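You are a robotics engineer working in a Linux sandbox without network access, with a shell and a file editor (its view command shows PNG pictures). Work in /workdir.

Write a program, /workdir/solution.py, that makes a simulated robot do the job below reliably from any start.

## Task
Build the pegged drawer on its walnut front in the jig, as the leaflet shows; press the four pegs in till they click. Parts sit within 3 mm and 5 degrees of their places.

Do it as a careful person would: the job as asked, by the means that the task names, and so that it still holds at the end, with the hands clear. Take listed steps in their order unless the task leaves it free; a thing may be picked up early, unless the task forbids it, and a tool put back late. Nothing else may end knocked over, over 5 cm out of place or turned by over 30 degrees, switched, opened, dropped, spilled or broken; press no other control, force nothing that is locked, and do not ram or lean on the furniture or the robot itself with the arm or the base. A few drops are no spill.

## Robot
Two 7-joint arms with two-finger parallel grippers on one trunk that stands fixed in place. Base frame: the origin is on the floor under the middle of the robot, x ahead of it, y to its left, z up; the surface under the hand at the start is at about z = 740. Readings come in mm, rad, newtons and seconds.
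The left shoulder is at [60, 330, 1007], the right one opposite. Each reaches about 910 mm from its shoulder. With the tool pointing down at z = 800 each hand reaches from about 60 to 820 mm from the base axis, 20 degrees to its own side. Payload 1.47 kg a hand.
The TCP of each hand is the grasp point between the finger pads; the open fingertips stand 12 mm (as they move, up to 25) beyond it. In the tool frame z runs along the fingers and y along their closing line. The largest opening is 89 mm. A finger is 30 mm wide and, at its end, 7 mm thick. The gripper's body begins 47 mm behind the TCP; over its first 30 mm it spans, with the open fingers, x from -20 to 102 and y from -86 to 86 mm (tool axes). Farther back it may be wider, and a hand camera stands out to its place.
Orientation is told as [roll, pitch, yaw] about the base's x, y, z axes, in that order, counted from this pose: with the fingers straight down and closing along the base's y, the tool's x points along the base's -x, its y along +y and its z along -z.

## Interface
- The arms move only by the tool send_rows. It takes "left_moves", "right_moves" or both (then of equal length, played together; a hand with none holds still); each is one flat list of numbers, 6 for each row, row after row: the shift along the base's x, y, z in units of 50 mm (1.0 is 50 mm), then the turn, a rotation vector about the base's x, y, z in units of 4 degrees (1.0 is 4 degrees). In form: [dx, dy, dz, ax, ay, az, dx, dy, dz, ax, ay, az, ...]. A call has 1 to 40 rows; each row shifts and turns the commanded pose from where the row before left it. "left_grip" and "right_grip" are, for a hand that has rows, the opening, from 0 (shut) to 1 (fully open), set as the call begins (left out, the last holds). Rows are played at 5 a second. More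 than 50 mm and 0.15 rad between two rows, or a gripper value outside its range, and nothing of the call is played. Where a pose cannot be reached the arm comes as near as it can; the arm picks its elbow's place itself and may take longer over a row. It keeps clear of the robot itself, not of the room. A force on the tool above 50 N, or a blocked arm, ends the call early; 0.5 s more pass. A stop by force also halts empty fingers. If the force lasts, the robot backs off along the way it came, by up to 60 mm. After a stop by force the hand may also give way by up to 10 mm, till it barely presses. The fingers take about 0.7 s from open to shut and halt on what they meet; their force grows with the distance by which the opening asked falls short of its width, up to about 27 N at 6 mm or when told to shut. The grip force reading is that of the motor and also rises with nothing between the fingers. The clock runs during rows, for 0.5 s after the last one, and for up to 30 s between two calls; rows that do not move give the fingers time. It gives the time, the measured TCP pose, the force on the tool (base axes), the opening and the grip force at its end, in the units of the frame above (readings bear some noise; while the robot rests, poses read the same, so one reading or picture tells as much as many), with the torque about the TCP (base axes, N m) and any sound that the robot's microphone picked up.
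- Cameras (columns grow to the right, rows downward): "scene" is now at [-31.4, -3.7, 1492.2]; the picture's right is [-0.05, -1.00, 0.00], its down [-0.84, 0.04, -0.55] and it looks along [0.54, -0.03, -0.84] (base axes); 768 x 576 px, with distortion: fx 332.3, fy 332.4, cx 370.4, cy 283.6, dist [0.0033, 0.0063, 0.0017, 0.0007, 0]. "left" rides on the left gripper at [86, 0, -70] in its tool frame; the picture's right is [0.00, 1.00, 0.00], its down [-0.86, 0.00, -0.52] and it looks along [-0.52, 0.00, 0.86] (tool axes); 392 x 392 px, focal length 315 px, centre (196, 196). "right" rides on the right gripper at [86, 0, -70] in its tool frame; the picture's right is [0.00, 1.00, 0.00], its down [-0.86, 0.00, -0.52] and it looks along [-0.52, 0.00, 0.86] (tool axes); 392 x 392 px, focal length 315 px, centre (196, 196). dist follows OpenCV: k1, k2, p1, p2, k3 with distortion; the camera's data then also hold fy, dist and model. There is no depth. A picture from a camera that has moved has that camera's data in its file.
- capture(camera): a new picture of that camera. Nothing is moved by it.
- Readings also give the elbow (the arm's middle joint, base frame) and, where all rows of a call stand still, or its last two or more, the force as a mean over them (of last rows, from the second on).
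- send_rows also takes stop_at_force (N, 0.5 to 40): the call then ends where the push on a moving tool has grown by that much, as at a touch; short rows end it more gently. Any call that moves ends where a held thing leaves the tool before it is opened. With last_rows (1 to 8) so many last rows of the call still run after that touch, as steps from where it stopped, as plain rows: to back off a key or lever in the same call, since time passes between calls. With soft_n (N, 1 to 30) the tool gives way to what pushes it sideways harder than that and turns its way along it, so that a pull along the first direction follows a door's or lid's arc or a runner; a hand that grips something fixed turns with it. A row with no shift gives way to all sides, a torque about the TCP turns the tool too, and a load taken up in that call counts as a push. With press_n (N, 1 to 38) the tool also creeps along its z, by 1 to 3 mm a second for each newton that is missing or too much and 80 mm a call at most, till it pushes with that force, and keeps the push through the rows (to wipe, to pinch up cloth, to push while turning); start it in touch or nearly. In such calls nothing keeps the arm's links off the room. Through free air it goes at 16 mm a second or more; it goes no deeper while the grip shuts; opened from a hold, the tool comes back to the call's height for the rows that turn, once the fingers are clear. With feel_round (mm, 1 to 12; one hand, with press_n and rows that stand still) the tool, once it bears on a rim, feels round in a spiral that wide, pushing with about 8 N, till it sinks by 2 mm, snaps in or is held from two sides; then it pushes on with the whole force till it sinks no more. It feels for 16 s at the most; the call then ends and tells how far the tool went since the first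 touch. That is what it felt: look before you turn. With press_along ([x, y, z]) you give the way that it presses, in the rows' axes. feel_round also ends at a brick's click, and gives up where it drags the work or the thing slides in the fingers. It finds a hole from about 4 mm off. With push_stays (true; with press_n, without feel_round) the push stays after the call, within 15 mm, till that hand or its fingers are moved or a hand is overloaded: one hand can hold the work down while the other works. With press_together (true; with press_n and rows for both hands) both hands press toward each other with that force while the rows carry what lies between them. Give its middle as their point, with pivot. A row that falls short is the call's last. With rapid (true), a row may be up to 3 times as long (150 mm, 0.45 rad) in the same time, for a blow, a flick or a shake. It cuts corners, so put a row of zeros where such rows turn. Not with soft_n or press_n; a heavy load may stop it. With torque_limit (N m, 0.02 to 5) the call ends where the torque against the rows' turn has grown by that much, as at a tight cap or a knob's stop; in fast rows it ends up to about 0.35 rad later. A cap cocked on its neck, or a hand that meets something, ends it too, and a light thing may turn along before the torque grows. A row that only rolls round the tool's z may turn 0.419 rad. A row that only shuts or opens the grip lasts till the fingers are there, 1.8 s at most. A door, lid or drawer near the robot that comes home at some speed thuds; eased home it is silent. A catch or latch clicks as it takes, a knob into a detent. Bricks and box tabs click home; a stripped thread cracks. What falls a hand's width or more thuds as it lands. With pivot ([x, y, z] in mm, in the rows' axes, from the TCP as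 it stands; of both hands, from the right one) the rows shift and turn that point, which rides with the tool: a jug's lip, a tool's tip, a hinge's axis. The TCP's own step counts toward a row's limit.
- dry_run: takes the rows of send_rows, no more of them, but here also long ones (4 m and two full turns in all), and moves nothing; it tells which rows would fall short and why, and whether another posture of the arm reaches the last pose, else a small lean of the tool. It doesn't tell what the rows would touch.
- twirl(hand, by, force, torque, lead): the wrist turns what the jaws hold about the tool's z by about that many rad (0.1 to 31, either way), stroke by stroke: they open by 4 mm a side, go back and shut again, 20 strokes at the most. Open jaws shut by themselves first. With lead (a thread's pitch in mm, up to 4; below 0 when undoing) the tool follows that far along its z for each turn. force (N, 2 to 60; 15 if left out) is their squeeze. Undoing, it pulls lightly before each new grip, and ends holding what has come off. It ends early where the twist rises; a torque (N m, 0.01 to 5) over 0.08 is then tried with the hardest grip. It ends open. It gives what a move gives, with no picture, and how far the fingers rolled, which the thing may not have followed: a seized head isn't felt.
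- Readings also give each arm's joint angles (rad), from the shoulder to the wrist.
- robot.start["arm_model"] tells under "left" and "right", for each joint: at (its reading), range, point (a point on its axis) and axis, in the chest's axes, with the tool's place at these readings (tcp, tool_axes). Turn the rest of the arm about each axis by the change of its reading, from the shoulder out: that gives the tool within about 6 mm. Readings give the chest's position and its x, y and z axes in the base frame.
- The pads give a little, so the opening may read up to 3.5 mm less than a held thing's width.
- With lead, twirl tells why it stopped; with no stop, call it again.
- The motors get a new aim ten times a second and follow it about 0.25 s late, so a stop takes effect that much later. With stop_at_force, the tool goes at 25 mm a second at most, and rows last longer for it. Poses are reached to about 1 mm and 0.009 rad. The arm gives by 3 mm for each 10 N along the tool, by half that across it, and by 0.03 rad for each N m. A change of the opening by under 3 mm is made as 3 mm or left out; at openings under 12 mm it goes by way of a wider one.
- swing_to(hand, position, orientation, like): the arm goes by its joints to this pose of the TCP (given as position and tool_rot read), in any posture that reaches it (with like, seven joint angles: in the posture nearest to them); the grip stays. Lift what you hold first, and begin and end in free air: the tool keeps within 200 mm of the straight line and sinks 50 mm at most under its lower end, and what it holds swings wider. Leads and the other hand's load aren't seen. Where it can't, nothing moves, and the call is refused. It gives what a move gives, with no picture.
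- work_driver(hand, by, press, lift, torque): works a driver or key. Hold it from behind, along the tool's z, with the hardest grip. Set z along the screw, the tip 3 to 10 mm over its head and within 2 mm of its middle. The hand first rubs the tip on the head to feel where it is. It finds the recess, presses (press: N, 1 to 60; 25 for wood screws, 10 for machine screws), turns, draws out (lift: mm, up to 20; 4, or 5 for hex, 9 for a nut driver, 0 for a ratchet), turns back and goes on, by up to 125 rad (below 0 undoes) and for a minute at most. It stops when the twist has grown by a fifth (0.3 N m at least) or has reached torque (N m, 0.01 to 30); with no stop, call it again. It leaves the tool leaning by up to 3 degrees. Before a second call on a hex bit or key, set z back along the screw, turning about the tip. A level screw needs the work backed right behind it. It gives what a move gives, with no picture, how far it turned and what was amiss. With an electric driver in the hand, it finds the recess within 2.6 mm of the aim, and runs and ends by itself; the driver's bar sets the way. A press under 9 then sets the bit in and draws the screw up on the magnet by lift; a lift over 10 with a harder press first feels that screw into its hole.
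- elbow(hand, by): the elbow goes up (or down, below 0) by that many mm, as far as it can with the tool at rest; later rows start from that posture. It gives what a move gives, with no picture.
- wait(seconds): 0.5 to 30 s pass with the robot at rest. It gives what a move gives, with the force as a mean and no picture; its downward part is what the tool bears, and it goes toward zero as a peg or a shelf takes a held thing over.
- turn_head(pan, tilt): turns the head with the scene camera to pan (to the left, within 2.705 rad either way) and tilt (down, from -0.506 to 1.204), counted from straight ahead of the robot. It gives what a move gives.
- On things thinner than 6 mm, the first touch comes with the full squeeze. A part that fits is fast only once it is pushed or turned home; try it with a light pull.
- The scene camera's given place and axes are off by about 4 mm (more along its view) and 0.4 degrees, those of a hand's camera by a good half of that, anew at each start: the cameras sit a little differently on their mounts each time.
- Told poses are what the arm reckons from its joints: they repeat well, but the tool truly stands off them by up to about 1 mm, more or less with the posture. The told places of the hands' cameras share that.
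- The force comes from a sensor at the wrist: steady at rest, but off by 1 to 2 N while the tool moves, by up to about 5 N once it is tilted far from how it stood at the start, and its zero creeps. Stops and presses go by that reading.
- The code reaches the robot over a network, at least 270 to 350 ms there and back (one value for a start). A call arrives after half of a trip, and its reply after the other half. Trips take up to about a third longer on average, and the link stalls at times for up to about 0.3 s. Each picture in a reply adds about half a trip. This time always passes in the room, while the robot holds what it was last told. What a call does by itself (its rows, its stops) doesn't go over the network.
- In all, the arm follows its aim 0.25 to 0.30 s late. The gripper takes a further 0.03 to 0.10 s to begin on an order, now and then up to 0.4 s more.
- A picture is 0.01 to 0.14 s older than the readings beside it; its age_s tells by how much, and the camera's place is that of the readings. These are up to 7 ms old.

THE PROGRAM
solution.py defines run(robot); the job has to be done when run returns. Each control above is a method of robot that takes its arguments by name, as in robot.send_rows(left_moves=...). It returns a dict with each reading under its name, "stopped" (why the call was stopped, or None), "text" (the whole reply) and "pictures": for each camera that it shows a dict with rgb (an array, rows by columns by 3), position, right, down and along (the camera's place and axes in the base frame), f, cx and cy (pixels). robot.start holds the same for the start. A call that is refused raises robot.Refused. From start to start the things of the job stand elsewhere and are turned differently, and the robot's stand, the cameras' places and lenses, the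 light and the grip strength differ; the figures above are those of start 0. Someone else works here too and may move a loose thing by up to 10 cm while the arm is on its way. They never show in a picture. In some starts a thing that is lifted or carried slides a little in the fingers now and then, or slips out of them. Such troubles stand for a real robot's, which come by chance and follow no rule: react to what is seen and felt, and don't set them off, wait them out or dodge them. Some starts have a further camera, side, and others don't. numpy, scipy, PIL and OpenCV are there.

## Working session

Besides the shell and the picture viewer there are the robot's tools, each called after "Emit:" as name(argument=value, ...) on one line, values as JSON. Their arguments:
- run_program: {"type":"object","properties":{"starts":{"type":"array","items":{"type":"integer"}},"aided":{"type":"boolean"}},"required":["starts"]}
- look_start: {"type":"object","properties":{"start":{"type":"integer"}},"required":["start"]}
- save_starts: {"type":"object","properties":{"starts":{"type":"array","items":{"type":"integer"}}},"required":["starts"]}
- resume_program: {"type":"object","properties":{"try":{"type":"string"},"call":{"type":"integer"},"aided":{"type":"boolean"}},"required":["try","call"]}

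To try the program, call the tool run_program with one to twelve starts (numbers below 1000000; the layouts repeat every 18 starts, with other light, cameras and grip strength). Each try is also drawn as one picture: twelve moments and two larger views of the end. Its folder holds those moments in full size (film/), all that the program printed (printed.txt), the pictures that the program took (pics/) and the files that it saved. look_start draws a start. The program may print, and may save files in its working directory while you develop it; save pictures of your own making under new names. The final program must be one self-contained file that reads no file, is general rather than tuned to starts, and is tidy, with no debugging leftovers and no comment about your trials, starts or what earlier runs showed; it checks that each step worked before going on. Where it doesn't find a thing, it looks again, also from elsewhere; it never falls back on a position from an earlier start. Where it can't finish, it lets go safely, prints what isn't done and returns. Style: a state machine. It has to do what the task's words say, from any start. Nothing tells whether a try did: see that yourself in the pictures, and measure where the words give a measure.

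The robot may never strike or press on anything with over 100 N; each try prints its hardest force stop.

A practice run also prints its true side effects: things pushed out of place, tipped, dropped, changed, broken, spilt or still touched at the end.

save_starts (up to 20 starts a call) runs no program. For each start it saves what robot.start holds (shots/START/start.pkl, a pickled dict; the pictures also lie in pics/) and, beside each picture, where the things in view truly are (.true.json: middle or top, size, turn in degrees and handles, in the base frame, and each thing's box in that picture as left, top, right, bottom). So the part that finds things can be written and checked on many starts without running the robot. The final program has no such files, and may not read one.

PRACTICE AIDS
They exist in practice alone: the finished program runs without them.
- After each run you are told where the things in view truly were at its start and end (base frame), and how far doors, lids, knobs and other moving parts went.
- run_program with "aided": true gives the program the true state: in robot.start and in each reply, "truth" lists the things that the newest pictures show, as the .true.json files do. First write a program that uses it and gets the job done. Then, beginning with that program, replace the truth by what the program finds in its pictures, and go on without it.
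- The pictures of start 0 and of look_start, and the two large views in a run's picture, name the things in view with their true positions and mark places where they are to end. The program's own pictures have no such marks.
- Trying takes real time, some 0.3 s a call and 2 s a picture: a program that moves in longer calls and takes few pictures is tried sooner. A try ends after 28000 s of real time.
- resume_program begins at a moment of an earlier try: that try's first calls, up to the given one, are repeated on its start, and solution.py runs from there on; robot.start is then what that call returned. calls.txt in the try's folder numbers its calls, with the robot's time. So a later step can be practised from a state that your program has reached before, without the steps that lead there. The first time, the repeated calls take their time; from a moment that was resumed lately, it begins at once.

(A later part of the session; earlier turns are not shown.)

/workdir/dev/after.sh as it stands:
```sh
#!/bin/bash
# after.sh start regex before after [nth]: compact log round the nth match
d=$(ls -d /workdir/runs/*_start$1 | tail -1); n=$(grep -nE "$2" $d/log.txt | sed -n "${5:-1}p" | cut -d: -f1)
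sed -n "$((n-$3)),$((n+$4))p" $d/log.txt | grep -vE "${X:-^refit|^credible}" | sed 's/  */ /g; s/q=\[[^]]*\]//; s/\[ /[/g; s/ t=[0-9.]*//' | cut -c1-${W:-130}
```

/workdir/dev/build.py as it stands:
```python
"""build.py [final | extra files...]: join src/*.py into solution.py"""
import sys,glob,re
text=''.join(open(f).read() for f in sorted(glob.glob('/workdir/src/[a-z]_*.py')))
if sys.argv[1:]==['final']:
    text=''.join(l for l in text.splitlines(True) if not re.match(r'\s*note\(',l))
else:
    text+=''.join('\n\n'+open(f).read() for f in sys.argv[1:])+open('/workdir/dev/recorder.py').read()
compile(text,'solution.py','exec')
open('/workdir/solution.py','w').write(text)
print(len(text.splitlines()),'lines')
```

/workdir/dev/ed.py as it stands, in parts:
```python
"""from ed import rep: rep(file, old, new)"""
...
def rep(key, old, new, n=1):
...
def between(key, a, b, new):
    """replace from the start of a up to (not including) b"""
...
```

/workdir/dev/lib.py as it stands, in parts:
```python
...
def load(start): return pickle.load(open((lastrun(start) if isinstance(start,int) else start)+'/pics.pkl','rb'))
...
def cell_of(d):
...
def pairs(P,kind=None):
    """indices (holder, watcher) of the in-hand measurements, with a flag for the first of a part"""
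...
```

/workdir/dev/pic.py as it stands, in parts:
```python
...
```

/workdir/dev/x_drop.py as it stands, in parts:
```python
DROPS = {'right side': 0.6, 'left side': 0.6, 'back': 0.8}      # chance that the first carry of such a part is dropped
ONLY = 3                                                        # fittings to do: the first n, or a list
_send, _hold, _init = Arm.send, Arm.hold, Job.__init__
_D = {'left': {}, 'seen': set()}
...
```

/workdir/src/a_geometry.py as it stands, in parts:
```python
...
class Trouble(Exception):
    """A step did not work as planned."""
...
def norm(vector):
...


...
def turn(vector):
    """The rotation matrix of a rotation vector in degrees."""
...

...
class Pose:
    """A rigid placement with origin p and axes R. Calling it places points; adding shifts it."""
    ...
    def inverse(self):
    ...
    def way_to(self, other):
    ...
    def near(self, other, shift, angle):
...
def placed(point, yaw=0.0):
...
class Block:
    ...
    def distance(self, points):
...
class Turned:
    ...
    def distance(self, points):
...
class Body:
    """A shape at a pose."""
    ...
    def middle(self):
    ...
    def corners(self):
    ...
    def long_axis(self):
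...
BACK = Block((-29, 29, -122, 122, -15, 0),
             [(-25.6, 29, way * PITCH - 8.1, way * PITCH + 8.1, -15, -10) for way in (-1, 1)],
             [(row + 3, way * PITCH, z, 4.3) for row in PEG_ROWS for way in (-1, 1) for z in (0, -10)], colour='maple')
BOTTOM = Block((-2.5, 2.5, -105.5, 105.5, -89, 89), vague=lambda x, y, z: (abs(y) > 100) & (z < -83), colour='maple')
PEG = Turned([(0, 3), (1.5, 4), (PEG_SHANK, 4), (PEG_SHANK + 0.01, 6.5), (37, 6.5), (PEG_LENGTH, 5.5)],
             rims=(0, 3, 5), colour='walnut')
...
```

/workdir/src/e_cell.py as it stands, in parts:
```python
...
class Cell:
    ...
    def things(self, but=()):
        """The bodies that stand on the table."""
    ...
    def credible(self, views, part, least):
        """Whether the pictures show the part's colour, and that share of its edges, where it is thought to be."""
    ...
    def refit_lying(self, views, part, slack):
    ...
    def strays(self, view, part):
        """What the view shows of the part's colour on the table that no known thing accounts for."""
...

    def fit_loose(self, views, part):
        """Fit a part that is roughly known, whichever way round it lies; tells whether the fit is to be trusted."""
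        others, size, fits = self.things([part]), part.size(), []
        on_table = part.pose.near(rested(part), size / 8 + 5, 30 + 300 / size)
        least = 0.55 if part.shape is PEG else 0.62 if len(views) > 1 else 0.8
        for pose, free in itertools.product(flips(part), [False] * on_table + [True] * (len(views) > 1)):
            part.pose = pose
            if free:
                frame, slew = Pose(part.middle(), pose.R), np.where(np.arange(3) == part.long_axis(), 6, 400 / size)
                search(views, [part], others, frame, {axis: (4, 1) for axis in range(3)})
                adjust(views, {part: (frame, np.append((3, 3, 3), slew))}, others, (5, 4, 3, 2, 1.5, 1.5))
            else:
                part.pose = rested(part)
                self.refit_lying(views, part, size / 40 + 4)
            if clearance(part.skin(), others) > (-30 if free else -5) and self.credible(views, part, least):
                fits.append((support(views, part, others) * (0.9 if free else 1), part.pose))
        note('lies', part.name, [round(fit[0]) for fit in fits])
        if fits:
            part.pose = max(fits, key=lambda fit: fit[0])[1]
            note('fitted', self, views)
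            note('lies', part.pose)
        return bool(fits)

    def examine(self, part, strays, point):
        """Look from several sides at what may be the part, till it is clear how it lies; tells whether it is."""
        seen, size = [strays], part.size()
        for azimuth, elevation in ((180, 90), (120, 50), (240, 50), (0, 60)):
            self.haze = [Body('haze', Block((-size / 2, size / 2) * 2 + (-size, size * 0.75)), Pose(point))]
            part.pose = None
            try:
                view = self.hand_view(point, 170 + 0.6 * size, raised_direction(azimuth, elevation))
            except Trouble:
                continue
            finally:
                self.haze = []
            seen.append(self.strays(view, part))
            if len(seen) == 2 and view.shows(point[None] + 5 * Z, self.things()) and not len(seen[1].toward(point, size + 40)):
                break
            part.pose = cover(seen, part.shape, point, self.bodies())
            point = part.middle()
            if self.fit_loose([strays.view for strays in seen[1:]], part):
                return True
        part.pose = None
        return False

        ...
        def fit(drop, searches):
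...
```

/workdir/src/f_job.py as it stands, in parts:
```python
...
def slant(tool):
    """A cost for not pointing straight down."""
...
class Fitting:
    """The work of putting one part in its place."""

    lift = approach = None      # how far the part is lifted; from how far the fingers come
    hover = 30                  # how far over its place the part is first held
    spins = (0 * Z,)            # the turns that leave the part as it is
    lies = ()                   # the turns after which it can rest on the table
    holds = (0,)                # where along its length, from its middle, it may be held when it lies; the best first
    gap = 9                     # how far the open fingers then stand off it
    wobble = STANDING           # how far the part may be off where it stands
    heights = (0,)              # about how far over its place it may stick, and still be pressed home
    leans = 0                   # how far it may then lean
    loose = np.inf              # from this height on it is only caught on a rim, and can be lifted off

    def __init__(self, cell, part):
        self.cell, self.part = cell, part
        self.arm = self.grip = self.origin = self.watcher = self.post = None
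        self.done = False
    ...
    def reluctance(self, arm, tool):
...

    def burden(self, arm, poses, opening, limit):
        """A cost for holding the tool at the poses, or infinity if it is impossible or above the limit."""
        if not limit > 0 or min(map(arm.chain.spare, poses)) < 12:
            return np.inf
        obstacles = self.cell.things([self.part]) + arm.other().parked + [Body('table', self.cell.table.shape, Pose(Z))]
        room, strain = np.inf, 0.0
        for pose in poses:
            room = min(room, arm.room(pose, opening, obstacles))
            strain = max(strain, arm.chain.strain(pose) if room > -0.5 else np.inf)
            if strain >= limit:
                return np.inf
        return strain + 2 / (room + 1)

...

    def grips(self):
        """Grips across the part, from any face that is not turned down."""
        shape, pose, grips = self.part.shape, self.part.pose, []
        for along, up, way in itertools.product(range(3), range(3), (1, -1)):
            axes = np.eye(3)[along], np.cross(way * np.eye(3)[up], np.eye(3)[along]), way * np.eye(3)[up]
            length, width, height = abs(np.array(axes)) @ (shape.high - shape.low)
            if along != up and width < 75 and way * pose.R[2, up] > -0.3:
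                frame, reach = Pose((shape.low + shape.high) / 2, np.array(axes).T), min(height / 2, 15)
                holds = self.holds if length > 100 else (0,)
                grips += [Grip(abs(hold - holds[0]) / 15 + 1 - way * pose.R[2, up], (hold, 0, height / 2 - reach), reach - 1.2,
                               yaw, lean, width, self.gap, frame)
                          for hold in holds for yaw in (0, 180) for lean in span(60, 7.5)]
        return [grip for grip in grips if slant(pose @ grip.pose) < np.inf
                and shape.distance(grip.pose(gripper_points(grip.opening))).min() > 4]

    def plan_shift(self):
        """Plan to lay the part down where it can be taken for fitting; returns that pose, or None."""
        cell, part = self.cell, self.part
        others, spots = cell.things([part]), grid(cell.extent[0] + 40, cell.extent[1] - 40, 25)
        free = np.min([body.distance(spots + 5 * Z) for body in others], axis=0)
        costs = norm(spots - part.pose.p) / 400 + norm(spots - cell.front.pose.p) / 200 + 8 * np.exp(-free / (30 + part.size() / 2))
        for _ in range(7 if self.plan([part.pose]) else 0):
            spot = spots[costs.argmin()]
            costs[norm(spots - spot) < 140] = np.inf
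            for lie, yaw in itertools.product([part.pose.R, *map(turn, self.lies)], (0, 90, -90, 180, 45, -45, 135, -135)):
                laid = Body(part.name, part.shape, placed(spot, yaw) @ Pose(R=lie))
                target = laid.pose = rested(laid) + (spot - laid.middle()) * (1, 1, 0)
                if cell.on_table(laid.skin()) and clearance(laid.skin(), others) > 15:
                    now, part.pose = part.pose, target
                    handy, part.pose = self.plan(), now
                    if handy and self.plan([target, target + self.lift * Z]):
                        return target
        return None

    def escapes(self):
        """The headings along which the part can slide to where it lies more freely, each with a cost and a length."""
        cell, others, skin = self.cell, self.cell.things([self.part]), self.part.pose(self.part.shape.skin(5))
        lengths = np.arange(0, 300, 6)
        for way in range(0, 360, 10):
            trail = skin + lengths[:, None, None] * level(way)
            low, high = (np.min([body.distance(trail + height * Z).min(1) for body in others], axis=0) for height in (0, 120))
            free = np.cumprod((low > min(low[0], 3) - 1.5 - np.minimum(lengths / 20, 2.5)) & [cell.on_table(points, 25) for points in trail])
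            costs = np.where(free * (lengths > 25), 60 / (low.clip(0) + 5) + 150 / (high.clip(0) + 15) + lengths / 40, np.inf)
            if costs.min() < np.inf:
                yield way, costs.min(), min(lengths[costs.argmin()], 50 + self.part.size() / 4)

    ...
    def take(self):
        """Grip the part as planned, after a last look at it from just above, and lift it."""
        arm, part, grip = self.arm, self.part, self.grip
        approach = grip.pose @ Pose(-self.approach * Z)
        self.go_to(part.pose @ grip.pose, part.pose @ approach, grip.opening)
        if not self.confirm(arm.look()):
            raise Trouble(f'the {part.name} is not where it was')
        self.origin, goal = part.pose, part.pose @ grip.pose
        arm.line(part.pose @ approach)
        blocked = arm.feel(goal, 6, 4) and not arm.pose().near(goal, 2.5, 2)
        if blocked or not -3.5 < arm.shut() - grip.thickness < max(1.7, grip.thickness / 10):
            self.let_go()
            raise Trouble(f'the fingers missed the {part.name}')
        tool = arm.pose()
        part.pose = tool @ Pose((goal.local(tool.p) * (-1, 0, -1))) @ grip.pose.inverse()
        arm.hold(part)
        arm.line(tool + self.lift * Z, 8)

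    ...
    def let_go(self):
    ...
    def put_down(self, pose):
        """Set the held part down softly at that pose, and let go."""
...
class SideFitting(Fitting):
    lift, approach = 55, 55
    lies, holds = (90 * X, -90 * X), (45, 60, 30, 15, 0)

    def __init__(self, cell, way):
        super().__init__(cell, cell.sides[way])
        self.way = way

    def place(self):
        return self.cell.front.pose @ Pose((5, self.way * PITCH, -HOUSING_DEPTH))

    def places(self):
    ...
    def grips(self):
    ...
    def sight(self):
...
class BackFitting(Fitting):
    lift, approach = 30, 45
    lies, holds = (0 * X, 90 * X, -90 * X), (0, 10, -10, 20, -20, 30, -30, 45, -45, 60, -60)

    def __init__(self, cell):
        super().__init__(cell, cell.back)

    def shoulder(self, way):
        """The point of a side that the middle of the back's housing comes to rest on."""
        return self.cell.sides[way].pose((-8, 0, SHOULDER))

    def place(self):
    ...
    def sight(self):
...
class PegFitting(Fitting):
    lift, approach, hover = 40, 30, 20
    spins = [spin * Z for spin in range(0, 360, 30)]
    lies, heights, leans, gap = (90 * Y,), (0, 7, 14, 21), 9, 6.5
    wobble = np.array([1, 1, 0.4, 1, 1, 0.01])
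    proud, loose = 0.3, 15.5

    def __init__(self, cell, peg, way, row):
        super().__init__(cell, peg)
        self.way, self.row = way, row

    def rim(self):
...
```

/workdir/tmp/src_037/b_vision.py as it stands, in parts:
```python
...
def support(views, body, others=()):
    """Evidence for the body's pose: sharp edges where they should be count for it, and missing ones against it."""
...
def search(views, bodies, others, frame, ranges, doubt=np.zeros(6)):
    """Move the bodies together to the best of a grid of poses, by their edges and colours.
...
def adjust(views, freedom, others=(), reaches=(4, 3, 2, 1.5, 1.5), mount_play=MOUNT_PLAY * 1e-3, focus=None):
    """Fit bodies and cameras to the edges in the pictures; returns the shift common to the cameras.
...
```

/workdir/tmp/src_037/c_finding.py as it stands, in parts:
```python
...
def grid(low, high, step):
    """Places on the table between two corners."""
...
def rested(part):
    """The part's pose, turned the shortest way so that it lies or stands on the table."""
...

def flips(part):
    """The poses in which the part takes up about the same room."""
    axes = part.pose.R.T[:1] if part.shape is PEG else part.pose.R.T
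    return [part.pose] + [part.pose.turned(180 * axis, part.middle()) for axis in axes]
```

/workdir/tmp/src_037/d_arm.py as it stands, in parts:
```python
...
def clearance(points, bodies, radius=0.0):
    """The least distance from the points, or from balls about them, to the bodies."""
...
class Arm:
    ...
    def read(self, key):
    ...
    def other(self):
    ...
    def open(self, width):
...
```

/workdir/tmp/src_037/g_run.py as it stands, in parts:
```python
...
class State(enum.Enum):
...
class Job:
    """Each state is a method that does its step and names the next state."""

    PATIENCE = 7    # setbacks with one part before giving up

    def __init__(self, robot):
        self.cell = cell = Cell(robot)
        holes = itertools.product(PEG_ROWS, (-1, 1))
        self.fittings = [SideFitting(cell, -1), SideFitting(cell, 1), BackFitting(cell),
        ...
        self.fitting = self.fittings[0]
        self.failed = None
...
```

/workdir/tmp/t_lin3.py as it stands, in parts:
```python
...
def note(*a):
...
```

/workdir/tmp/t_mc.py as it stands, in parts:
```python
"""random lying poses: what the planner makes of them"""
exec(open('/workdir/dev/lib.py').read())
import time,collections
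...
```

```bash
cd /workdir && python3 - <<'E'
import sys; sys.path.insert(0,'/workdir/dev')
from ed import *
rep('g',"PATIENCE = 7 ","PATIENCE = 14")
rep('f',"""    gap = 9                     # how far the open fingers then stand off it
""","""    tips = ()                   # the turns from which it topples back, when it is let go on an edge
    gap = 9                     # how far the open fingers stand off it
    margin = 2                  # how far they keep off other things; this grows when they are blocked
""")
between('f',"    def burden(self","    def grips(self):\n        \"\"\"Grips across",'''    def burden(self, arm, poses, opening, limit, margin=0):
        """A cost for holding the tool at the poses, or infinity if it is impossible or above the limit."""
        if min(map(arm.chain.spare, poses)) < 12:
            return np.inf
        obstacles = self.cell.things([self.part]) + arm.other().parked + [Body('table', self.cell.table.shape, Pose((1 - margin) * Z))]
        room, strain = np.inf, 0.0
        for pose in poses:
            room = min(room, arm.room(pose, opening, obstacles) - margin)
            strain = max(strain, arm.chain.strain(pose) if room > -0.5 else np.inf)
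            if strain >= limit:
                return np.inf
        return strain + 2 / (room + 1)

    def plan(self, places=None):
        """Choose the hand and the grip that can take the part and bring it to the places; tells whether there is one."""
        part, screens = self.part, self.cell.things([self.part])
        spins, places = [Pose(R=turn(spin)) for spin in self.spins], places or self.places()
        best, least, skin = None, np.inf, part.skin()
        options = [(grip.cost + slant(part.pose @ grip.pose) + min(slant(places[0] @ spin @ grip.pose) for spin in spins), grip)
                   for grip in self.grips()]
        options = [(cost + norm(part.pose.p - arm.chain.shoulder) / 150 + self.reluctance(arm, part.pose @ grip.pose), arm, grip)
                   for cost, grip in options if cost < np.inf for arm in self.cell.arms]
        for cost, arm, grip in sorted(options, key=lambda option: option[0]):
            if cost >= least:
                break
            tool = part.pose @ grip.pose
            poses = [tool @ Pose(-share * self.approach * Z) for share in (0, 0.4, 1)] + [tool + self.lift * Z]
            cost += self.burden(arm, poses, grip.opening, least - cost, self.margin)
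            if cost < least:
                cost += 5 * max(0, 0.5 - arm.sight(poses[2], skin[norm(skin - tool.p) < 70], screens))
            for spin in spins if cost < least else ():
                tools = [place @ spin @ grip.pose for place in places]
                total = cost + norm(tool.way_to(tools[0])[1]) / 360
                total += self.burden(arm, tools, grip.opening, least - total) if slant(tools[0]) < np.inf else np.inf
                if total < least:
                    best, least = (arm, grip, spin), total
        if best:
            self.arm, self.grip, spin = best
            part.pose, self.grip.pose = part.pose @ spin.inverse(), spin @ self.grip.pose
            note('plan', part.name, self.arm.name, least, self.grip.pose)
        return bool(best)

''')
between('f',"    def plan_shift(self","    def escapes",'''    def resting_places(self):
        """Free poses on the table from which the part can be taken for fitting."""
        cell, part = self.cell, self.part
        others, spots = cell.things([part]), grid(cell.extent[0] + 40, cell.extent[1] - 40, 25)
        free = np.min([body.distance(spots + 5 * Z) for body in others], axis=0)
        costs = norm(spots - part.pose.p) / 400 + norm(spots - cell.front.pose.p) / 200 + 8 * np.exp(-free / (30 + part.size() / 2))
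        for _ in range(7):
            spot = spots[costs.argmin()]
            costs[norm(spots - spot) < 140] = np.inf
            for lie, yaw in itertools.product([part.pose.R, *map(turn, self.lies)], (0, 90, -90, 180, 45, -45, 135, -135)):
                laid = Body(part.name, part.shape, placed(spot, yaw) @ Pose(R=lie))
                laid.pose = rested(laid) + (spot - laid.middle()) * (1, 1, 0)
                if cell.on_table(laid.skin(), 12) and clearance(laid.skin(), others) > 15:
                    now, part.pose = part.pose, laid.pose
                    handy, part.pose = self.plan(), now
                    if handy:
                        yield laid

    def plan_shift(self):
        """Plan to lay the part down where it can be taken for fitting, or else to let it topple there; returns that pose, or None."""
        places = self.resting_places() if self.plan([self.part.pose]) else []
        for tips, places in zip(([0 * Z], self.tips), itertools.tee(places)):
            for laid in places:
                for target in (tipped(laid, tip) for tip in tips):
                    if self.plan([target, target + self.lift * Z]):
                        return target
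        return None

''')
rep('c',"def flips(part):",'''def tipped(part, vector):
    """The pose of a lying part when it is turned up on one of its lower edges, by a rotation vector in its own axes."""
    turned = Body(part.name, part.shape, part.pose @ Pose(R=turn(vector)))
    lowest = turned.corners()[:, 2].argmin()
    return turned.pose + (part.corners()[lowest] - turned.corners()[lowest])


def flips(part):''')
rep('f',"""            self.let_go()
            raise Trouble(f'the fingers missed""","""            self.margin = min(self.margin + 2 * blocked, 4)
            self.let_go()
            raise Trouble(f'the fingers missed""")
rep('f',"    lies, holds = (90 * X, -90 * X), (45, 60, 30, 15, 0)\n","    lies, tips, holds = (90 * X, -90 * X), (45 * Z, -45 * Z), (45, 60, 30, 15, 0)\n")
rep('f',"    lies, holds = (0 * X, 90 * X, -90 * X), (0, 10, -10, 20, -20, 30, -30, 45, -45, 60, -60)\n","    lies, tips = (0 * X, 90 * Y, -90 * Y), (45 * Y, -45 * Y, 72 * X, -72 * X)\n    holds = (0, 10, -10, 20, -20, 30, -30, 45, -45, 60, -60, 102, -102)\n")
rep('f',"lies, heights, leans, gap = (90 * Y,), (0, 7, 14, 21), 9, 6.5","lies, heights, leans, gap, margin = (90 * Y,), (0, 7, 14, 21), 9, 6.5, 0")
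between('e',"    def fit_loose(self","    def examine",'''    def fit_loose(self, views, part, lead):
        """Fit a part that is roughly known, whichever way round it lies; tells whether one way round has that lead over the others."""
        others, size, fits = self.things([part]), part.size(), []
        on_table = part.pose.near(rested(part), size / 8 + 5, 30 + 300 / size)
        least = 0.55 if part.shape is PEG else 0.62 if len(views) > 1 else 0.8
        for pose, free in itertools.product(flips(part), [False] * on_table + [True] * (len(views) > 1)):
            part.pose = pose
            if free:
                frame, slew = Pose(part.middle(), pose.R), np.where(np.arange(3) == part.long_axis(), 6, 400 / size)
                search(views, [part], others, frame, {axis: (4, 1) for axis in range(3)})
                adjust(views, {part: (frame, np.append((3, 3, 3), slew))}, others, (5, 4, 3, 2, 1.5, 1.5))
            else:
                part.pose = rested(part)
                self.refit_lying(views, part, size / 40 + 4)
            if clearance(part.skin(), others) > (-30 if free else -5) and self.credible(views, part, least):
                fits.append((support(views, part, others) * (0.9 if free else 1), part.pose))
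        note('lies', part.name, [round(fit[0]) for fit in fits])
        if not fits:
            return False
        best, part.pose = max(fits, key=lambda fit: fit[0])
        note('fitted', self, views)
        note('lies', part.pose)
        return all(best >= lead * merit or pose.near(part.pose, np.inf, 120) for merit, pose in fits)

''')
rep('e',"for azimuth, elevation in ((180, 90), (120, 50), (240, 50), (0, 60)):","for azimuth, elevation, lead in ((180, 90, 1.15), (120, 50, 1.15), (240, 50, 1.1), (0, 60, 1)):")
rep('e',"if self.fit_loose([strays.view for strays in seen[1:]], part):","if self.fit_loose([strays.view for strays in seen[1:]], part, lead):")
rep('c',"""    axes = part.pose.R.T[:1] if part.shape is PEG else part.pose.R.T
""","""    axes = part.pose.R.T[:{PEG: 1, BOTTOM: 0}.get(part.shape, 3)]
""")
rep('c','"""The poses in which the part takes up about the same room."""','"""The poses in which the part takes up about the same room, but looks different."""')
E
cat tmp/t_mc.py
```

```text
"""random lying poses: what the planner makes of them"""
exec(open('/workdir/dev/lib.py').read())
import time,collections
kind=sys.argv[1]; rng=np.random.default_rng(int(sys.argv[2])); N=int(sys.argv[3])
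runs=sorted(glob.glob('/workdir/runs/036_*')); stat=collections.Counter()
def fake_travel(arm,goal,width):
    q=arm.chain.solve(goal); top,qt=arm.aloft(goal,q)
    r=arm.cell.reading=dict(arm.cell.reading)
    for a,p,j in ((arm,top,qt),(arm.other(),arm.other().home,arm.other().chain.solve(arm.other().home))):
        r[a.name+'_position']=p.p; r[a.name+'_tool_rot']=Rotation.from_matrix(p.R@DOWN).as_euler('xyz'); r[a.name+'_joint angles']=j; a.aim=p
    return bool(list(itertools.islice(arm.routes(top,goal,arm.surface(width)),1)))
for n in range(N):
    run=runs[rng.integers(len(runs))]
    if run.endswith('103'): continue
    P=load(run); idx={'peg':(9,10,11,12),'side':(5,6),'back':(7,)}[kind]
    i=[i for i,w,f in pairs(P,lambda k:k in idx)]; i=i[rng.integers(len(i))]
    c=cell_of(P[i]); arm=[a for a in c.arms if a.load][0]; part=arm.load; arm.load=None; here=part.pose.p
    f={'peg':lambda:PegFitting(c,part,1 if here[1]>c.front.pose.p[1] else -1,PEG_ROWS[int(here[0]>c.front.pose.p[0])]),'side':lambda:SideFitting(c,1 if part is c.sides[1] else -1),'back':lambda:BackFitting(c)}[kind]()
    others=c.things([part]); src={'peg':c.rack.pose.p,'side':c.side_stand.pose.p,'back':c.front.pose.p-(50,300,0)}[kind]
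    while True:
        p=src+rng.random()*(here-src)+rng.normal(0,90,3); p[2]=TABLE
        lie=(90*Y,) if kind=='peg' else (90*X,-90*X) if kind=='side' else (0*X,180*Y)
        part.pose=placed(p,rng.uniform(0,360))@Pose(R=turn(lie[rng.integers(len(lie))])); part.pose=rested(part)
        sk=part.pose(part.shape.skin(4))
        if c.on_table(sk,10) and clearance(sk,others)>0.5: break
    if rng.random()<0.6:
        # slide toward the nearest thing and line up with it
        for _ in range(400):
            best=part.pose; gap=lambda q:np.min([b.distance(q(part.shape.skin(part.size()/10))) for b in others],axis=0)
            cand=part.pose.turned(rng.normal(0,3)*Z,part.middle())+np.append(rng.normal(0,4,2),0)
            g=gap(cand)
            if g.min()>0.3 and g.mean()<gap(best).mean(): part.pose=cand
    near=sorted((round(float(b.distance(part.skin()).min())),b.name) for b in others)[:2]
    pose=part.pose; t=time.time(); res=None
    for attempt in range(3):
        part.pose=pose
        if f.plan(): how='direct'
        elif f.plan_shift(): how='shift'
        else: how='nudge'
        if how=='nudge':
            class Stop(Exception): pass
            def go(tool,ap,op): raise Stop(tool,ap)
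            f.go_to=go
            try: f.nudge()
            except Trouble: res='NONE'; break
            except Stop as e: tool,ap=e.args; op=0
        else: tool=part.pose@f.grip.pose; ap=tool@Pose(-f.approach*Z); op=f.grip.opening
        if fake_travel(f.arm,ap,op): res=how+'*'*attempt; break
        f.tried.append([f.arm,tool,np.inf])
    stat[res]+=1; part.pose=pose
    if res not in ("direct","shift"): print(n,run[-3:],res,part.middle().round(),round(heading(part.pose.R[:,part.long_axis()])),near,'%.0fs'%(time.time()-t),flush=True)
print(stat)
```

```bash
cd /workdir && python3 - <<'E'
import sys; sys.path.insert(0,'/workdir/dev')
from ed import *
rep('f',"lies, tips = (0 * X, 90 * Y, -90 * Y), (45 * Y, -45 * Y, 72 * X, -72 * X)","lies, tips = (0 * X,), (45 * Y, -45 * Y, 78 * X, -78 * X)")
E
sed -i "s/lie=(90\*Y,) if kind=='peg' else (90\*X,-90\*X) if kind=='side' else (0\*X,180\*Y)/lie=(90*Y,) if kind=='peg' else (90*X,-90*X,90*Y,-90*Y) if kind=='side' else (0*X,180*Y,180*Y,90*Y,-90*Y)/; s/round(heading(part.pose.R\[:,part.long_axis()\])),near/round(heading(part.pose.R[:,part.long_axis()])),part.pose.R[2].round(),near/" tmp/t_mc.py
export OMP_NUM_THREADS=1; (timeout 550 python3 tmp/t_mc.py back 1 24 > tmp/o1.txt 2>&1 &) ; timeout 550 python3 tmp/t_mc.py side 1 24 > tmp/o2.txt 2>&1; sleep 5; cat tmp/o1.txt tmp/o2.txt
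```

```text
1 104 nudge [ 487. -256.  748.] 90 [0. 0. 1.] [(1, 'jig'), (1, 'jig')] 30s
3 102 nudge [ 496. -371.  769.] -90 [-1. -0.  0.] [(0, 'bottom stand'), (22, 'bottom')] 20s
7 105 NONE [800.  86. 773.] -102 [1. 0. 0.] [(1, 'prop'), (44, 'leaflet')] 9s
Counter({'direct': 14, 'shift': 9, 'NONE': 1})
```

```bash
cd /workdir && cat > tmp/t_flip.py <<'E'
exec(open('/workdir/dev/lib.py').read())
import time
lines=[]
def note(*a):
    if a[0]=='plan': lines.append(a)
for s in sys.argv[1:]:
    P=load('/workdir/runs/036_start'+s); i=[i for i,w,f in pairs(P,lambda k:k==7)][0]
    c=cell_of(P[i]); arm=[a for a in c.arms if a.load][0]; part=arm.load; arm.load=None
    f=BackFitting(c); start=[d for d in P[:i] if d['poses'][7] is not None][-2]['poses'][7]
    part.pose=Pose(*start); part.pose=rested(Body('b',BACK,part.pose@Pose(R=turn(180*Y))))
    t=time.time(); ok=f.plan(); print(s,'direct',ok,len(f.grips()),'%.1f'%(time.time()-t)); t=time.time()
    pl=list(f.resting_places()); print(len(pl),'places %.1f'%(time.time()-t)); t=time.time()
    for tip in [0*Z,*f.tips]:
        n=0
        for laid in pl:
            tg=tipped(laid,tip); n+=f.plan([tg,tg+30*Z])
        print(tip,n,'%.1f'%(time.time()-t),lines[-1][3] if n else '',flush=True); t=time.time()
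E
export OMP_NUM_THREADS=1; timeout 500 python3 tmp/t_flip.py 100
```

```text
100 direct False 326 0.2
26 places 14.8
[0. 0. 0.] 0 4.8 
[ 0. 45.  0.] 0 4.8 
[ -0. -45.  -0.] 0 4.5 
[78.  0.  0.] 0 9.3 
[-78.  -0.  -0.] 17 15.2 11.321321236397003
```

```bash
cd /workdir && python3 - <<'E'
s=open('dev/x_drop.py').read()
s=s.replace("DROPS = {'right side': 0.6, 'left side': 0.6, 'back': 0.8}","DROPS = {'peg': 0.6, 'bottom': 1.0}").replace("ONLY = 3 ","ONLY = [0, 1, 2, 3, 6, 7]\nFLIP = 0.4 ")
s+='''_find = Job.find
def _finding(self):
    state, f = _find(self), self.fitting
    if f.part is self.cell.back and not _D.get('flip'):
        _D['flip'] = True
        if _D['rng'].random() < FLIP:
            for spin in (0, 180, 90, -90):
                laid = Body('b', BACK, (f.part.pose @ Pose(R=turn(180 * Y))).turned(spin * Z)); laid.pose = rested(laid)
                if clearance(laid.skin(), self.cell.things([f.part])) < 10 or not self.cell.on_table(laid.skin()): continue
                for tip in f.tips[2:]:
                    target = tipped(laid, tip)
                    if f.plan([target, target + 30 * Z]):
                        _D['seen'].add(f.part); f.take(); f.put_down(target); f.setbacks += 1; note('FLIPPED'); print('flipped')
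                        return State.FIND
            return _find(self)
    return state
Job.find = _finding
'''
open('dev/x_drop.py','w').write(s)
E
python3 dev/build.py dev/x_drop.py
```

```text
2471 lines
```

Emit:
run_program(starts=[0,1,3,4,5,8,13,14], aided=true)

```text
start 0: the program ran to its end; ended at 782 s after 385 calls; force stops 0; side effects: none; picture: runs/039_start0/film.png
truly, at the start (base frame, mm): left maple side middle [515.0, 265.0, 832.0], turned -90.0 degrees; right maple side middle [515.0, 195.0, 831.0], turned -90.0 degrees; housed maple back middle [328.0, -257.0, 748.0], turned -65.0 degrees; sliding plywood bottom middle [528.0, -360.0, 835.0], turned -90.0 degrees; button peg middle [381.0, 371.0, 745.0], turned 164.0 degrees; button peg middle [380.0, 248.0, 763.0], turned -90.0 degrees; button peg middle [380.0, 212.0, 763.0], turned -90.0 degrees; button peg middle [380.0, 176.0, 763.0], turned -90.0 degrees; grooved drawer front middle [480.0, -50.0, 761.0], turned -90.0 degrees
truly, at the end (base frame, mm): left maple side middle [484.0, 58.0, 847.0], turned -90.0 degrees; right maple side middle [485.0, -157.0, 846.0], turned -90.0 degrees; housed maple back middle [477.0, -50.0, 925.0], turned -90.0 degrees; sliding plywood bottom middle [509.0, -50.0, 852.0], turned -90.0 degrees; button peg middle [381.0, 371.0, 745.0], turned 164.0 degrees; button peg middle [494.0, 267.0, 763.0], turned 148.0 degrees; button peg middle [492.0, 58.0, 923.0], turned -90.0 degrees; button peg middle [465.0, -157.0, 923.0], turned -105.0 degrees
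seat: the peg slipped out of the fingers
seat: the peg slipped out of the fingers
seat: the bottom slipped out of the fingers
The drawer is built.
cpu 127 s, 89 pictures, 221 moves

start 1: the program ran to its end; ended at 806 s after 380 calls; force stops 0; side effects: none; picture: runs/039_start1/film.png
truly, at the start (base frame, mm): left maple side middle [615.0, 215.0, 832.0], turned -90.0 degrees; right maple side middle [615.0, 145.0, 831.0], turned -90.0 degrees; housed maple back middle [559.0, -501.0, 748.0], turned -94.0 degrees; sliding plywood bottom middle [628.0, -410.0, 835.0], turned -90.0 degrees; button peg middle [480.0, 234.0, 763.0], turned -90.0 degrees; button peg middle [480.0, 198.0, 763.0], turned -90.0 degrees; button peg middle [480.0, 162.0, 763.0], turned -90.0 degrees; button peg middle [480.0, 126.0, 763.0], turned -90.0 degrees; grooved drawer front middle [580.0, -100.0, 761.0], turned -90.0 degrees; leaflet middle [799.0, 179.0, 873.0], turned -80.0 degrees
truly, at the end (base frame, mm): left maple side middle [585.0, 8.0, 847.0], turned -90.0 degrees; right maple side middle [585.0, -208.0, 846.0], turned -90.0 degrees; housed maple back middle [577.0, -100.0, 925.0], turned -90.0 degrees; sliding plywood bottom middle [609.0, -100.0, 852.0], turned -90.0 degrees; button peg middle [593.0, 8.0, 923.0], turned -90.0 degrees; button peg middle [480.0, 198.0, 763.0], turned -90.0 degrees; button peg middle [565.0, -207.0, 923.0], turned -90.0 degrees; button peg middle [483.0, 63.0, 746.0], turned -12.0 degrees
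seat: the peg slipped out of the fingers
seat: the bottom slipped out of the fingers
The drawer is built.
cpu 146 s, 87 pictures, 218 moves

start 3: the program ran to its end; ended at 1154 s after 500 calls; force stops 0; side effects: none; picture: runs/039_start3/film.png
truly, at the start (base frame, mm): left maple side middle [465.0, 315.0, 832.0], turned -90.0 degrees; right maple side middle [465.0, 245.0, 831.0], turned -90.0 degrees; housed maple back middle [330.0, -425.0, 748.0], turned -5.0 degrees; sliding plywood bottom middle [478.0, -310.0, 835.0], turned -90.0 degrees; button peg middle [330.0, 334.0, 763.0], turned -90.0 degrees; button peg middle [330.0, 298.0, 763.0], turned -90.0 degrees; button peg middle [330.0, 262.0, 763.0], turned -90.0 degrees; button peg middle [330.0, 226.0, 763.0], turned -90.0 degrees; grooved drawer front middle [430.0, 0.0, 761.0], turned -90.0 degrees; leaflet middle [712.0, 189.0, 873.0], turned -87.0 degrees
truly, at the end (base frame, mm): left maple side middle [435.0, 107.0, 846.0], turned -90.0 degrees; right maple side middle [434.0, -108.0, 846.0], turned -90.0 degrees; housed maple back middle [427.0, 0.0, 924.0], turned -90.0 degrees; sliding plywood bottom middle [478.0, -310.0, 835.0], turned -90.0 degrees; button peg middle [321.0, 345.0, 769.0], turned -132.0 degrees; button peg middle [330.0, 298.0, 763.0], turned -90.0 degrees; button peg middle [330.0, 262.0, 763.0], turned -90.0 degrees; button peg middle [415.0, -108.0, 923.0], turned -91.0 degrees
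seat: the peg slipped out of the fingers
take: the peg is not where it was
take: the peg is not where it was
take: the peg is not where it was
take: the peg is not where it was
take: the peg is not where it was
take: the fingers missed the peg
take: the fingers missed the peg
take: the peg is not where it was
take: the peg is not where it was
take: the peg is not where it was
take: the fingers missed the peg
take: the peg is not where it was
take: the peg is not where it was
take: the peg is not where it was
Not done: peg, bottom.
cpu 208 s, 87 pictures, 286 moves

start 4: the program ran to its end; ended at 3663 s after 1810 calls; force stops 0; side effects: none; picture: runs/039_start4/film.png
truly, at the start (base frame, mm): left maple side middle [565.0, 415.0, 832.0], turned -90.0 degrees; right maple side middle [565.0, 345.0, 831.0], turned -90.0 degrees; housed maple back middle [729.0, -96.0, 748.0], turned 61.0 degrees; sliding plywood bottom middle [578.0, -210.0, 835.0], turned -90.0 degrees; button peg middle [430.0, 434.0, 763.0], turned -90.0 degrees; button peg middle [430.0, 398.0, 763.0], turned -90.0 degrees; button peg middle [430.0, 362.0, 763.0], turned -90.0 degrees; button peg middle [372.0, 299.0, 745.0], turned 134.0 degrees; grooved drawer front middle [530.0, 100.0, 761.0], turned -90.0 degrees
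truly, at the end (base frame, mm): left maple side middle [535.0, 207.0, 847.0], turned -90.0 degrees; right maple side middle [535.0, -8.0, 846.0], turned -90.0 degrees; housed maple back middle [527.0, 99.0, 924.0], turned -90.0 degrees; sliding plywood bottom middle [319.0, -378.0, 742.0], turned -9.0 degrees; button peg middle [544.0, 207.0, 923.0], turned -89.0 degrees; button peg middle [430.0, 398.0, 763.0], turned -90.0 degrees; button peg middle [515.0, -8.0, 923.0], turned -90.0 degrees; button peg middle [372.0, 299.0, 745.0], turned 134.0 degrees
survey: cannot find the back
shift: the left hand has no clear way
seat: the bottom slipped out of the fingers
find: cannot find the bottom
find: cannot find the bottom
find: cannot find the bottom
find: cannot find the bottom
find: cannot find the bottom
find: cannot find the bottom
find: cannot find the bottom
find: cannot find the bottom
find: cannot find the bottom
find: cannot find the bottom
find: cannot find the bottom
find: cannot find the bottom
find: cannot find the bottom
find: cannot find the bottom
Not done: bottom.
cpu 848 s, 368 pictures, 915 moves

start 5: the program ran to its end; ended at 1603 s after 605 calls; force stops 0; side effects: none; picture: runs/039_start5/film.png
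truly, at the start (base frame, mm): left maple side middle [515.0, 215.0, 832.0], turned -90.0 degrees; right maple side middle [515.0, 145.0, 831.0], turned -90.0 degrees; housed maple back middle [439.0, -514.0, 748.0], turned 81.0 degrees; sliding plywood bottom middle [528.0, -410.0, 835.0], turned -90.0 degrees; button peg middle [380.0, 234.0, 763.0], turned -90.0 degrees; button peg middle [380.0, 198.0, 763.0], turned -90.0 degrees; button peg middle [380.0, 162.0, 763.0], turned -90.0 degrees; button peg middle [380.0, 126.0, 763.0], turned -90.0 degrees; grooved drawer front middle [480.0, -100.0, 761.0], turned -90.0 degrees; leaflet middle [797.0, -51.0, 873.0], turned -98.0 degrees
truly, at the end (base frame, mm): left maple side middle [485.0, 7.0, 847.0], turned -90.0 degrees; right maple side middle [484.0, -208.0, 846.0], turned -90.0 degrees; housed maple back middle [477.0, -100.0, 924.0], turned -90.0 degrees; sliding plywood bottom middle [646.0, -396.0, 756.0], turned -80.0 degrees; button peg middle [424.0, 233.0, 746.0], turned 23.0 degrees; button peg middle [493.0, 7.0, 923.0], turned -108.0 degrees; button peg middle [380.0, 162.0, 763.0], turned -90.0 degrees; button peg middle [464.0, -208.0, 923.0], turned -91.0 degrees
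seat: the peg slipped out of the fingers
seat: the bottom slipped out of the fingers
Not done: bottom.
cpu 558 s, 118 pictures, 341 moves

start 8: the program ran to its end; ended at 1746 s after 690 calls; force stops 0; side effects: none; picture: runs/039_start8/film.png
truly, at the start (base frame, mm): left maple side middle [515.0, 315.0, 832.0], turned -90.0 degrees; right maple side middle [515.0, 245.0, 831.0], turned -90.0 degrees; housed maple back middle [317.0, -81.0, 748.0], turned -76.0 degrees; sliding plywood bottom middle [528.0, -310.0, 835.0], turned -90.0 degrees; button peg middle [380.0, 334.0, 763.0], turned -90.0 degrees; button peg middle [380.0, 298.0, 763.0], turned -90.0 degrees; button peg middle [380.0, 262.0, 763.0], turned -90.0 degrees; button peg middle [451.0, 196.0, 745.0], turned 77.0 degrees; grooved drawer front middle [480.0, 0.0, 761.0], turned -90.0 degrees; leaflet middle [716.0, 72.0, 873.0], turned -105.0 degrees
truly, at the end (base frame, mm): left maple side middle [486.0, 107.0, 846.0], turned -90.0 degrees; right maple side middle [485.0, -108.0, 847.0], turned -90.0 degrees; housed maple back middle [477.0, 0.0, 925.0], turned -90.0 degrees; sliding plywood bottom middle [447.0, -237.0, 762.0], turned -90.0 degrees; button peg middle [494.0, 107.0, 923.0], turned -90.0 degrees; button peg middle [380.0, 298.0, 763.0], turned -90.0 degrees; button peg middle [465.0, -107.0, 923.0], turned -91.0 degrees; button peg middle [451.0, 196.0, 745.0], turned 77.0 degrees
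seat: the right side does not go into its housing
flipped
seat: the peg slipped out of the fingers
seat: the bottom slipped out of the fingers
Not done: bottom.
cpu 664 s, 128 pictures, 399 moves

start 13: the program ran to its end; ended at 2481 s after 1172 calls; force stops 0; side effects: none; picture: runs/039_start13/film.png
truly, at the start (base frame, mm): left maple side middle [465.0, 365.0, 832.0], turned -90.0 degrees; right maple side middle [465.0, 295.0, 831.0], turned -90.0 degrees; housed maple back middle [293.0, -71.0, 748.0], turned -70.0 degrees; sliding plywood bottom middle [478.0, -260.0, 835.0], turned -90.0 degrees; button peg middle [330.0, 384.0, 763.0], turned -90.0 degrees; button peg middle [330.0, 348.0, 763.0], turned -90.0 degrees; button peg middle [330.0, 312.0, 763.0], turned -90.0 degrees; button peg middle [330.0, 240.0, 745.0], turned 72.0 degrees; grooved drawer front middle [430.0, 50.0, 761.0], turned -90.0 degrees; leaflet middle [725.0, 169.0, 873.0], turned -89.0 degrees
truly, at the end (base frame, mm): left maple side middle [436.0, 157.0, 847.0], turned -90.0 degrees; right maple side middle [435.0, -58.0, 846.0], turned -90.0 degrees; housed maple back middle [289.0, -490.0, 747.0], turned 90.0 degrees; sliding plywood bottom middle [478.0, -260.0, 835.0], turned -90.0 degrees; button peg middle [330.0, 384.0, 763.0], turned -90.0 degrees; button peg middle [330.0, 348.0, 763.0], turned -90.0 degrees; button peg middle [330.0, 312.0, 763.0], turned -90.0 degrees; button peg middle [330.0, 240.0, 745.0], turned 72.0 degrees
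flipped
find: cannot find the back
find: cannot find the back
find: cannot find the back
find: cannot find the back
find: cannot find the back
find: cannot find the back
find: cannot find the back
find: cannot find the back
find: cannot find the back
find: cannot find the back
find: cannot find the back
find: cannot find the back
find: cannot find the back
Not done: back, peg, peg, bottom.
cpu 601 s, 222 pictures, 594 moves

start 14: the program ran to its end; ended at 1181 s after 485 calls; force stops 0; side effects: none; picture: runs/039_start14/film.png
truly, at the start (base frame, mm): left maple side middle [615.0, 115.0, 832.0], turned -90.0 degrees; right maple side middle [615.0, 45.0, 831.0], turned -90.0 degrees; housed maple back middle [484.0, -586.0, 748.0], turned -27.0 degrees; sliding plywood bottom middle [628.0, -510.0, 835.0], turned -90.0 degrees; button peg middle [470.0, 172.0, 745.0], turned 90.0 degrees; button peg middle [480.0, 98.0, 763.0], turned -90.0 degrees; button peg middle [480.0, 62.0, 763.0], turned -90.0 degrees; button peg middle [480.0, 26.0, 763.0], turned -90.0 degrees; grooved drawer front middle [580.0, -200.0, 761.0], turned -90.0 degrees
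truly, at the end (base frame, mm): left maple side middle [585.0, -93.0, 847.0], turned -90.0 degrees; right maple side middle [584.0, -308.0, 847.0], turned -90.0 degrees; housed maple back middle [577.0, -200.0, 925.0], turned -90.0 degrees; sliding plywood bottom middle [714.0, -739.0, 742.0], turned 95.0 degrees; button peg middle [470.0, 172.0, 745.0], turned 90.0 degrees; button peg middle [391.0, 94.0, 759.0], turned -90.0 degrees; button peg middle [593.0, -93.0, 923.0], turned -91.0 degrees; button peg middle [564.0, -307.0, 923.0], turned -76.0 degrees
seat: the peg slipped out of the fingers
seat: the peg slipped out of the fingers
seat: the bottom slipped out of the fingers
shift: neither hand can get at the bottom as it lies
shift: neither hand can get at the bottom as it lies
shift: neither hand can get at the bottom as it lies
shift: neither hand can get at the bottom as it lies
shift: neither hand can get at the bottom as it lies
shift: neither hand can get at the bottom as it lies
shift: neither hand can get at the bottom as it lies
shift: neither hand can get at the bottom as it lies
shift: neither hand can get at the bottom as it lies
shift: neither hand can get at the bottom as it lies
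shift: neither hand can get at the bottom as it lies
shift: neither hand can get at the bottom as it lies
shift: neither hand can get at the bottom as it lies
shift: neither hand can get at the bottom as it lies
Not done: bottom.
cpu 411 s, 101 pictures, 281 moves
```

```bash
cd /workdir && X='^refit|^  s' dev/after.sh 4 "^blob" 0 90 | awk '{printf "%s; ", $0} /TROUBLE/{print ""; exit}' | sed 's/credible back //g'; echo; X='^refit|^  s' dev/after.sh 13 "FLIPPED" 0 120 | awk '{printf "%s; ", $0} /TROUBLE/{print ""; exit}' | sed 's/credible back //g'; echo;  X='^refit|^  s' dev/after.sh 4 "DROP bottom" 2 120 | awk '{printf "%s; ", $0} /cannot find/{print ""; exit}' | sed 's/credible bottom //g'
```

```text
blob back [759.89 -50.6 740. ];  pic 13 right; 0.89 293 0.08 0.14; 0.77 335 0.06 0.13; 0.81 334 0.07 0.12; 1.00 291 0.07 0.14; lies back [];  pic 14 right; 0.91 660 0.21 0.09; 0.91 664 0.21 0.09; 0.82 748 0.21 0.08; 0.81 745 0.20 0.08; 0.79 751 0.20 0.07; 0.79 750 0.21 0.07; 0.98 657 0.22 0.08; 0.98 654 0.22 0.08; lies back [];  pic 15 right; 0.98 890 0.21 0.06; 0.62 736 0.21 0.08; 0.74 1085 0.19 0.05; 0.42 1163 0.11 0.08; 0.75 1088 0.20 0.05; 0.42 1190 0.12 0.09; 0.91 901 0.21 0.06; 0.91 899 0.21 0.06; lies back [];  pic 16 right; 0.74 1361 0.32 0.04; 0.56 1569 0.19 0.06; 0.89 1125 0.32 0.04; 0.88 1132 0.32 0.04; 0.98 1107 0.32 0.04; 0.70 1066 0.24 0.05; 0.71 1352 0.32 0.04; 0.60 1529 0.19 0.06; lies back [];  pic 17 left;  pic 18 left;  pic 19 right; 
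FLIPPED ;  pic 35 scene; blob back [287.19 -48.08 740. ];  pic 36 right; 1.00 411 1.00 0.00; 0.91 325 0.99 0.00; 0.88 317 0.99 0.00; 0.90 413 1.00 0.00; lies back [230, 169, 151, 184]; lies [284.01 -49.73 740.14 -26.99 177.95 -0.35]; plan back left 4.37 [0. 0. -22.2 -0. -0. -90. ]; plan back right 4.90 [0. 2.17 8.98 123.4 -123.4 8.09]; plan back right 5.34 [-0. -2.17 8.98 -123.4 -123.4 -8.09]; plan back right 5.41 [0. 0. 7.2 127.28 -127.28 0. ]; plan back right 5.66 [0. 0. 7.2 127.28 -127.28 0. ]; plan back right 5.66 [0. 0. 7.2 127.28 127.28 0. ]; plan back right 5.91 [0. 0. 7.2 127.28 -127.28 0. ]; plan back right 5.54 [0. 0. 7.2 127.28 -127.28 0. ]; plan back right 5.54 [0. 0. 7.2 127.28 127.28 0. ]; plan back right 5.79 [0. 0. 7.2 127.28 -127.28 0. ]; plan back right 5.79 [0. 0. 7.2 127.28 -127.28 0. ]; plan back right 5.34 [0. 0. 7.2 127.28 -127.28 0. ]; plan back right 5.59 [0. 0. 7.2 127.28 -127.28 0. ]; plan back right 5.59 [0. 0. 7.2 127.28 127.28 0. ]; plan back right 5.84 [0. 0. 7.2 127.28 -127.28 0. ]; plan back right 5.46 [0. 0. 7.2 127.28 -127.28 0. ]; plan back right 5.46 [0. 0. 7.2 127.28 -127.28 0. ]; plan back right 5.71 [0. 0. 7.2 127.28 -127.28 0. ]; plan back right 5.71 [0. 0. 7.2 127.28 -127.28 0. ]; plan back right 4.98 [0. 0. 7.2 127.28 -127.28 0. ]; plan back right 5.48 [0. 0. 7.2 127.28 127.28 0. ]; plan back left 4.59 [0. 0. 7.2 127.28 -127.28 0. ]; plan back left 4.59 [0. 0. 7.2 127.28 -127.28 0. ]; plan back right 10.33 [-0. 4.24 -26.66 35.18 35.18 -84.92];  pic 37 right; 0.87 459 0.99 0.00;  pic 38 scene; blob back [296.69 -409.12 740. ];  pic 39 right; lies back [];  pic 40 right;  pic 41 right;  pic 42 left;  pic 43 left;  pic 44 left;  pic 45 right;  pic 46 left;  pic 47 right;  pic 48 right;  pic 49 left;  pic 50 left;  pic 51 right;  pic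 52 right; TROUBLE cannot find the back; 

DROP bottom [570.23 -109.72 1053.72 -0.37 -1.38 0.22]; TROUBLE the bottom slipped out of the fingers;  pic 124 scene; blob bottom [371.55 -378.09 740. ];  pic 125 right; lies bottom [];  pic 126 left;  pic 127 left;  pic 128 right;  pic 129 left;  pic 130 left;  pic 131 left;  pic 132 left;  pic 133 right;  pic 134 right;  pic 135 left;  pic 136 left;  pic 137 right;  pic 138 left;  pic 139 left; TROUBLE cannot find the bottom; 
```

```bash
cd /workdir && python3 dev/pic.py 4 13 125 124 raw s=1 cols=3; cp tmp/m.png tmp/a.png; python3 dev/pic.py 13 39 40 38 raw s=1 cols=3; python3 - <<'E'
import cv2,numpy as np
a=cv2.imread('/workdir/tmp/a.png');b=cv2.imread('/workdir/tmp/m.png')
def row(m): return np.hstack([m[:400,0:392],m[:400,768:768+392],m[120:520,1536+100:1536+768]])
cv2.imwrite('/workdir/tmp/m.png',np.vstack([row(a),row(b)]))
E
```

```text
(no output)
```

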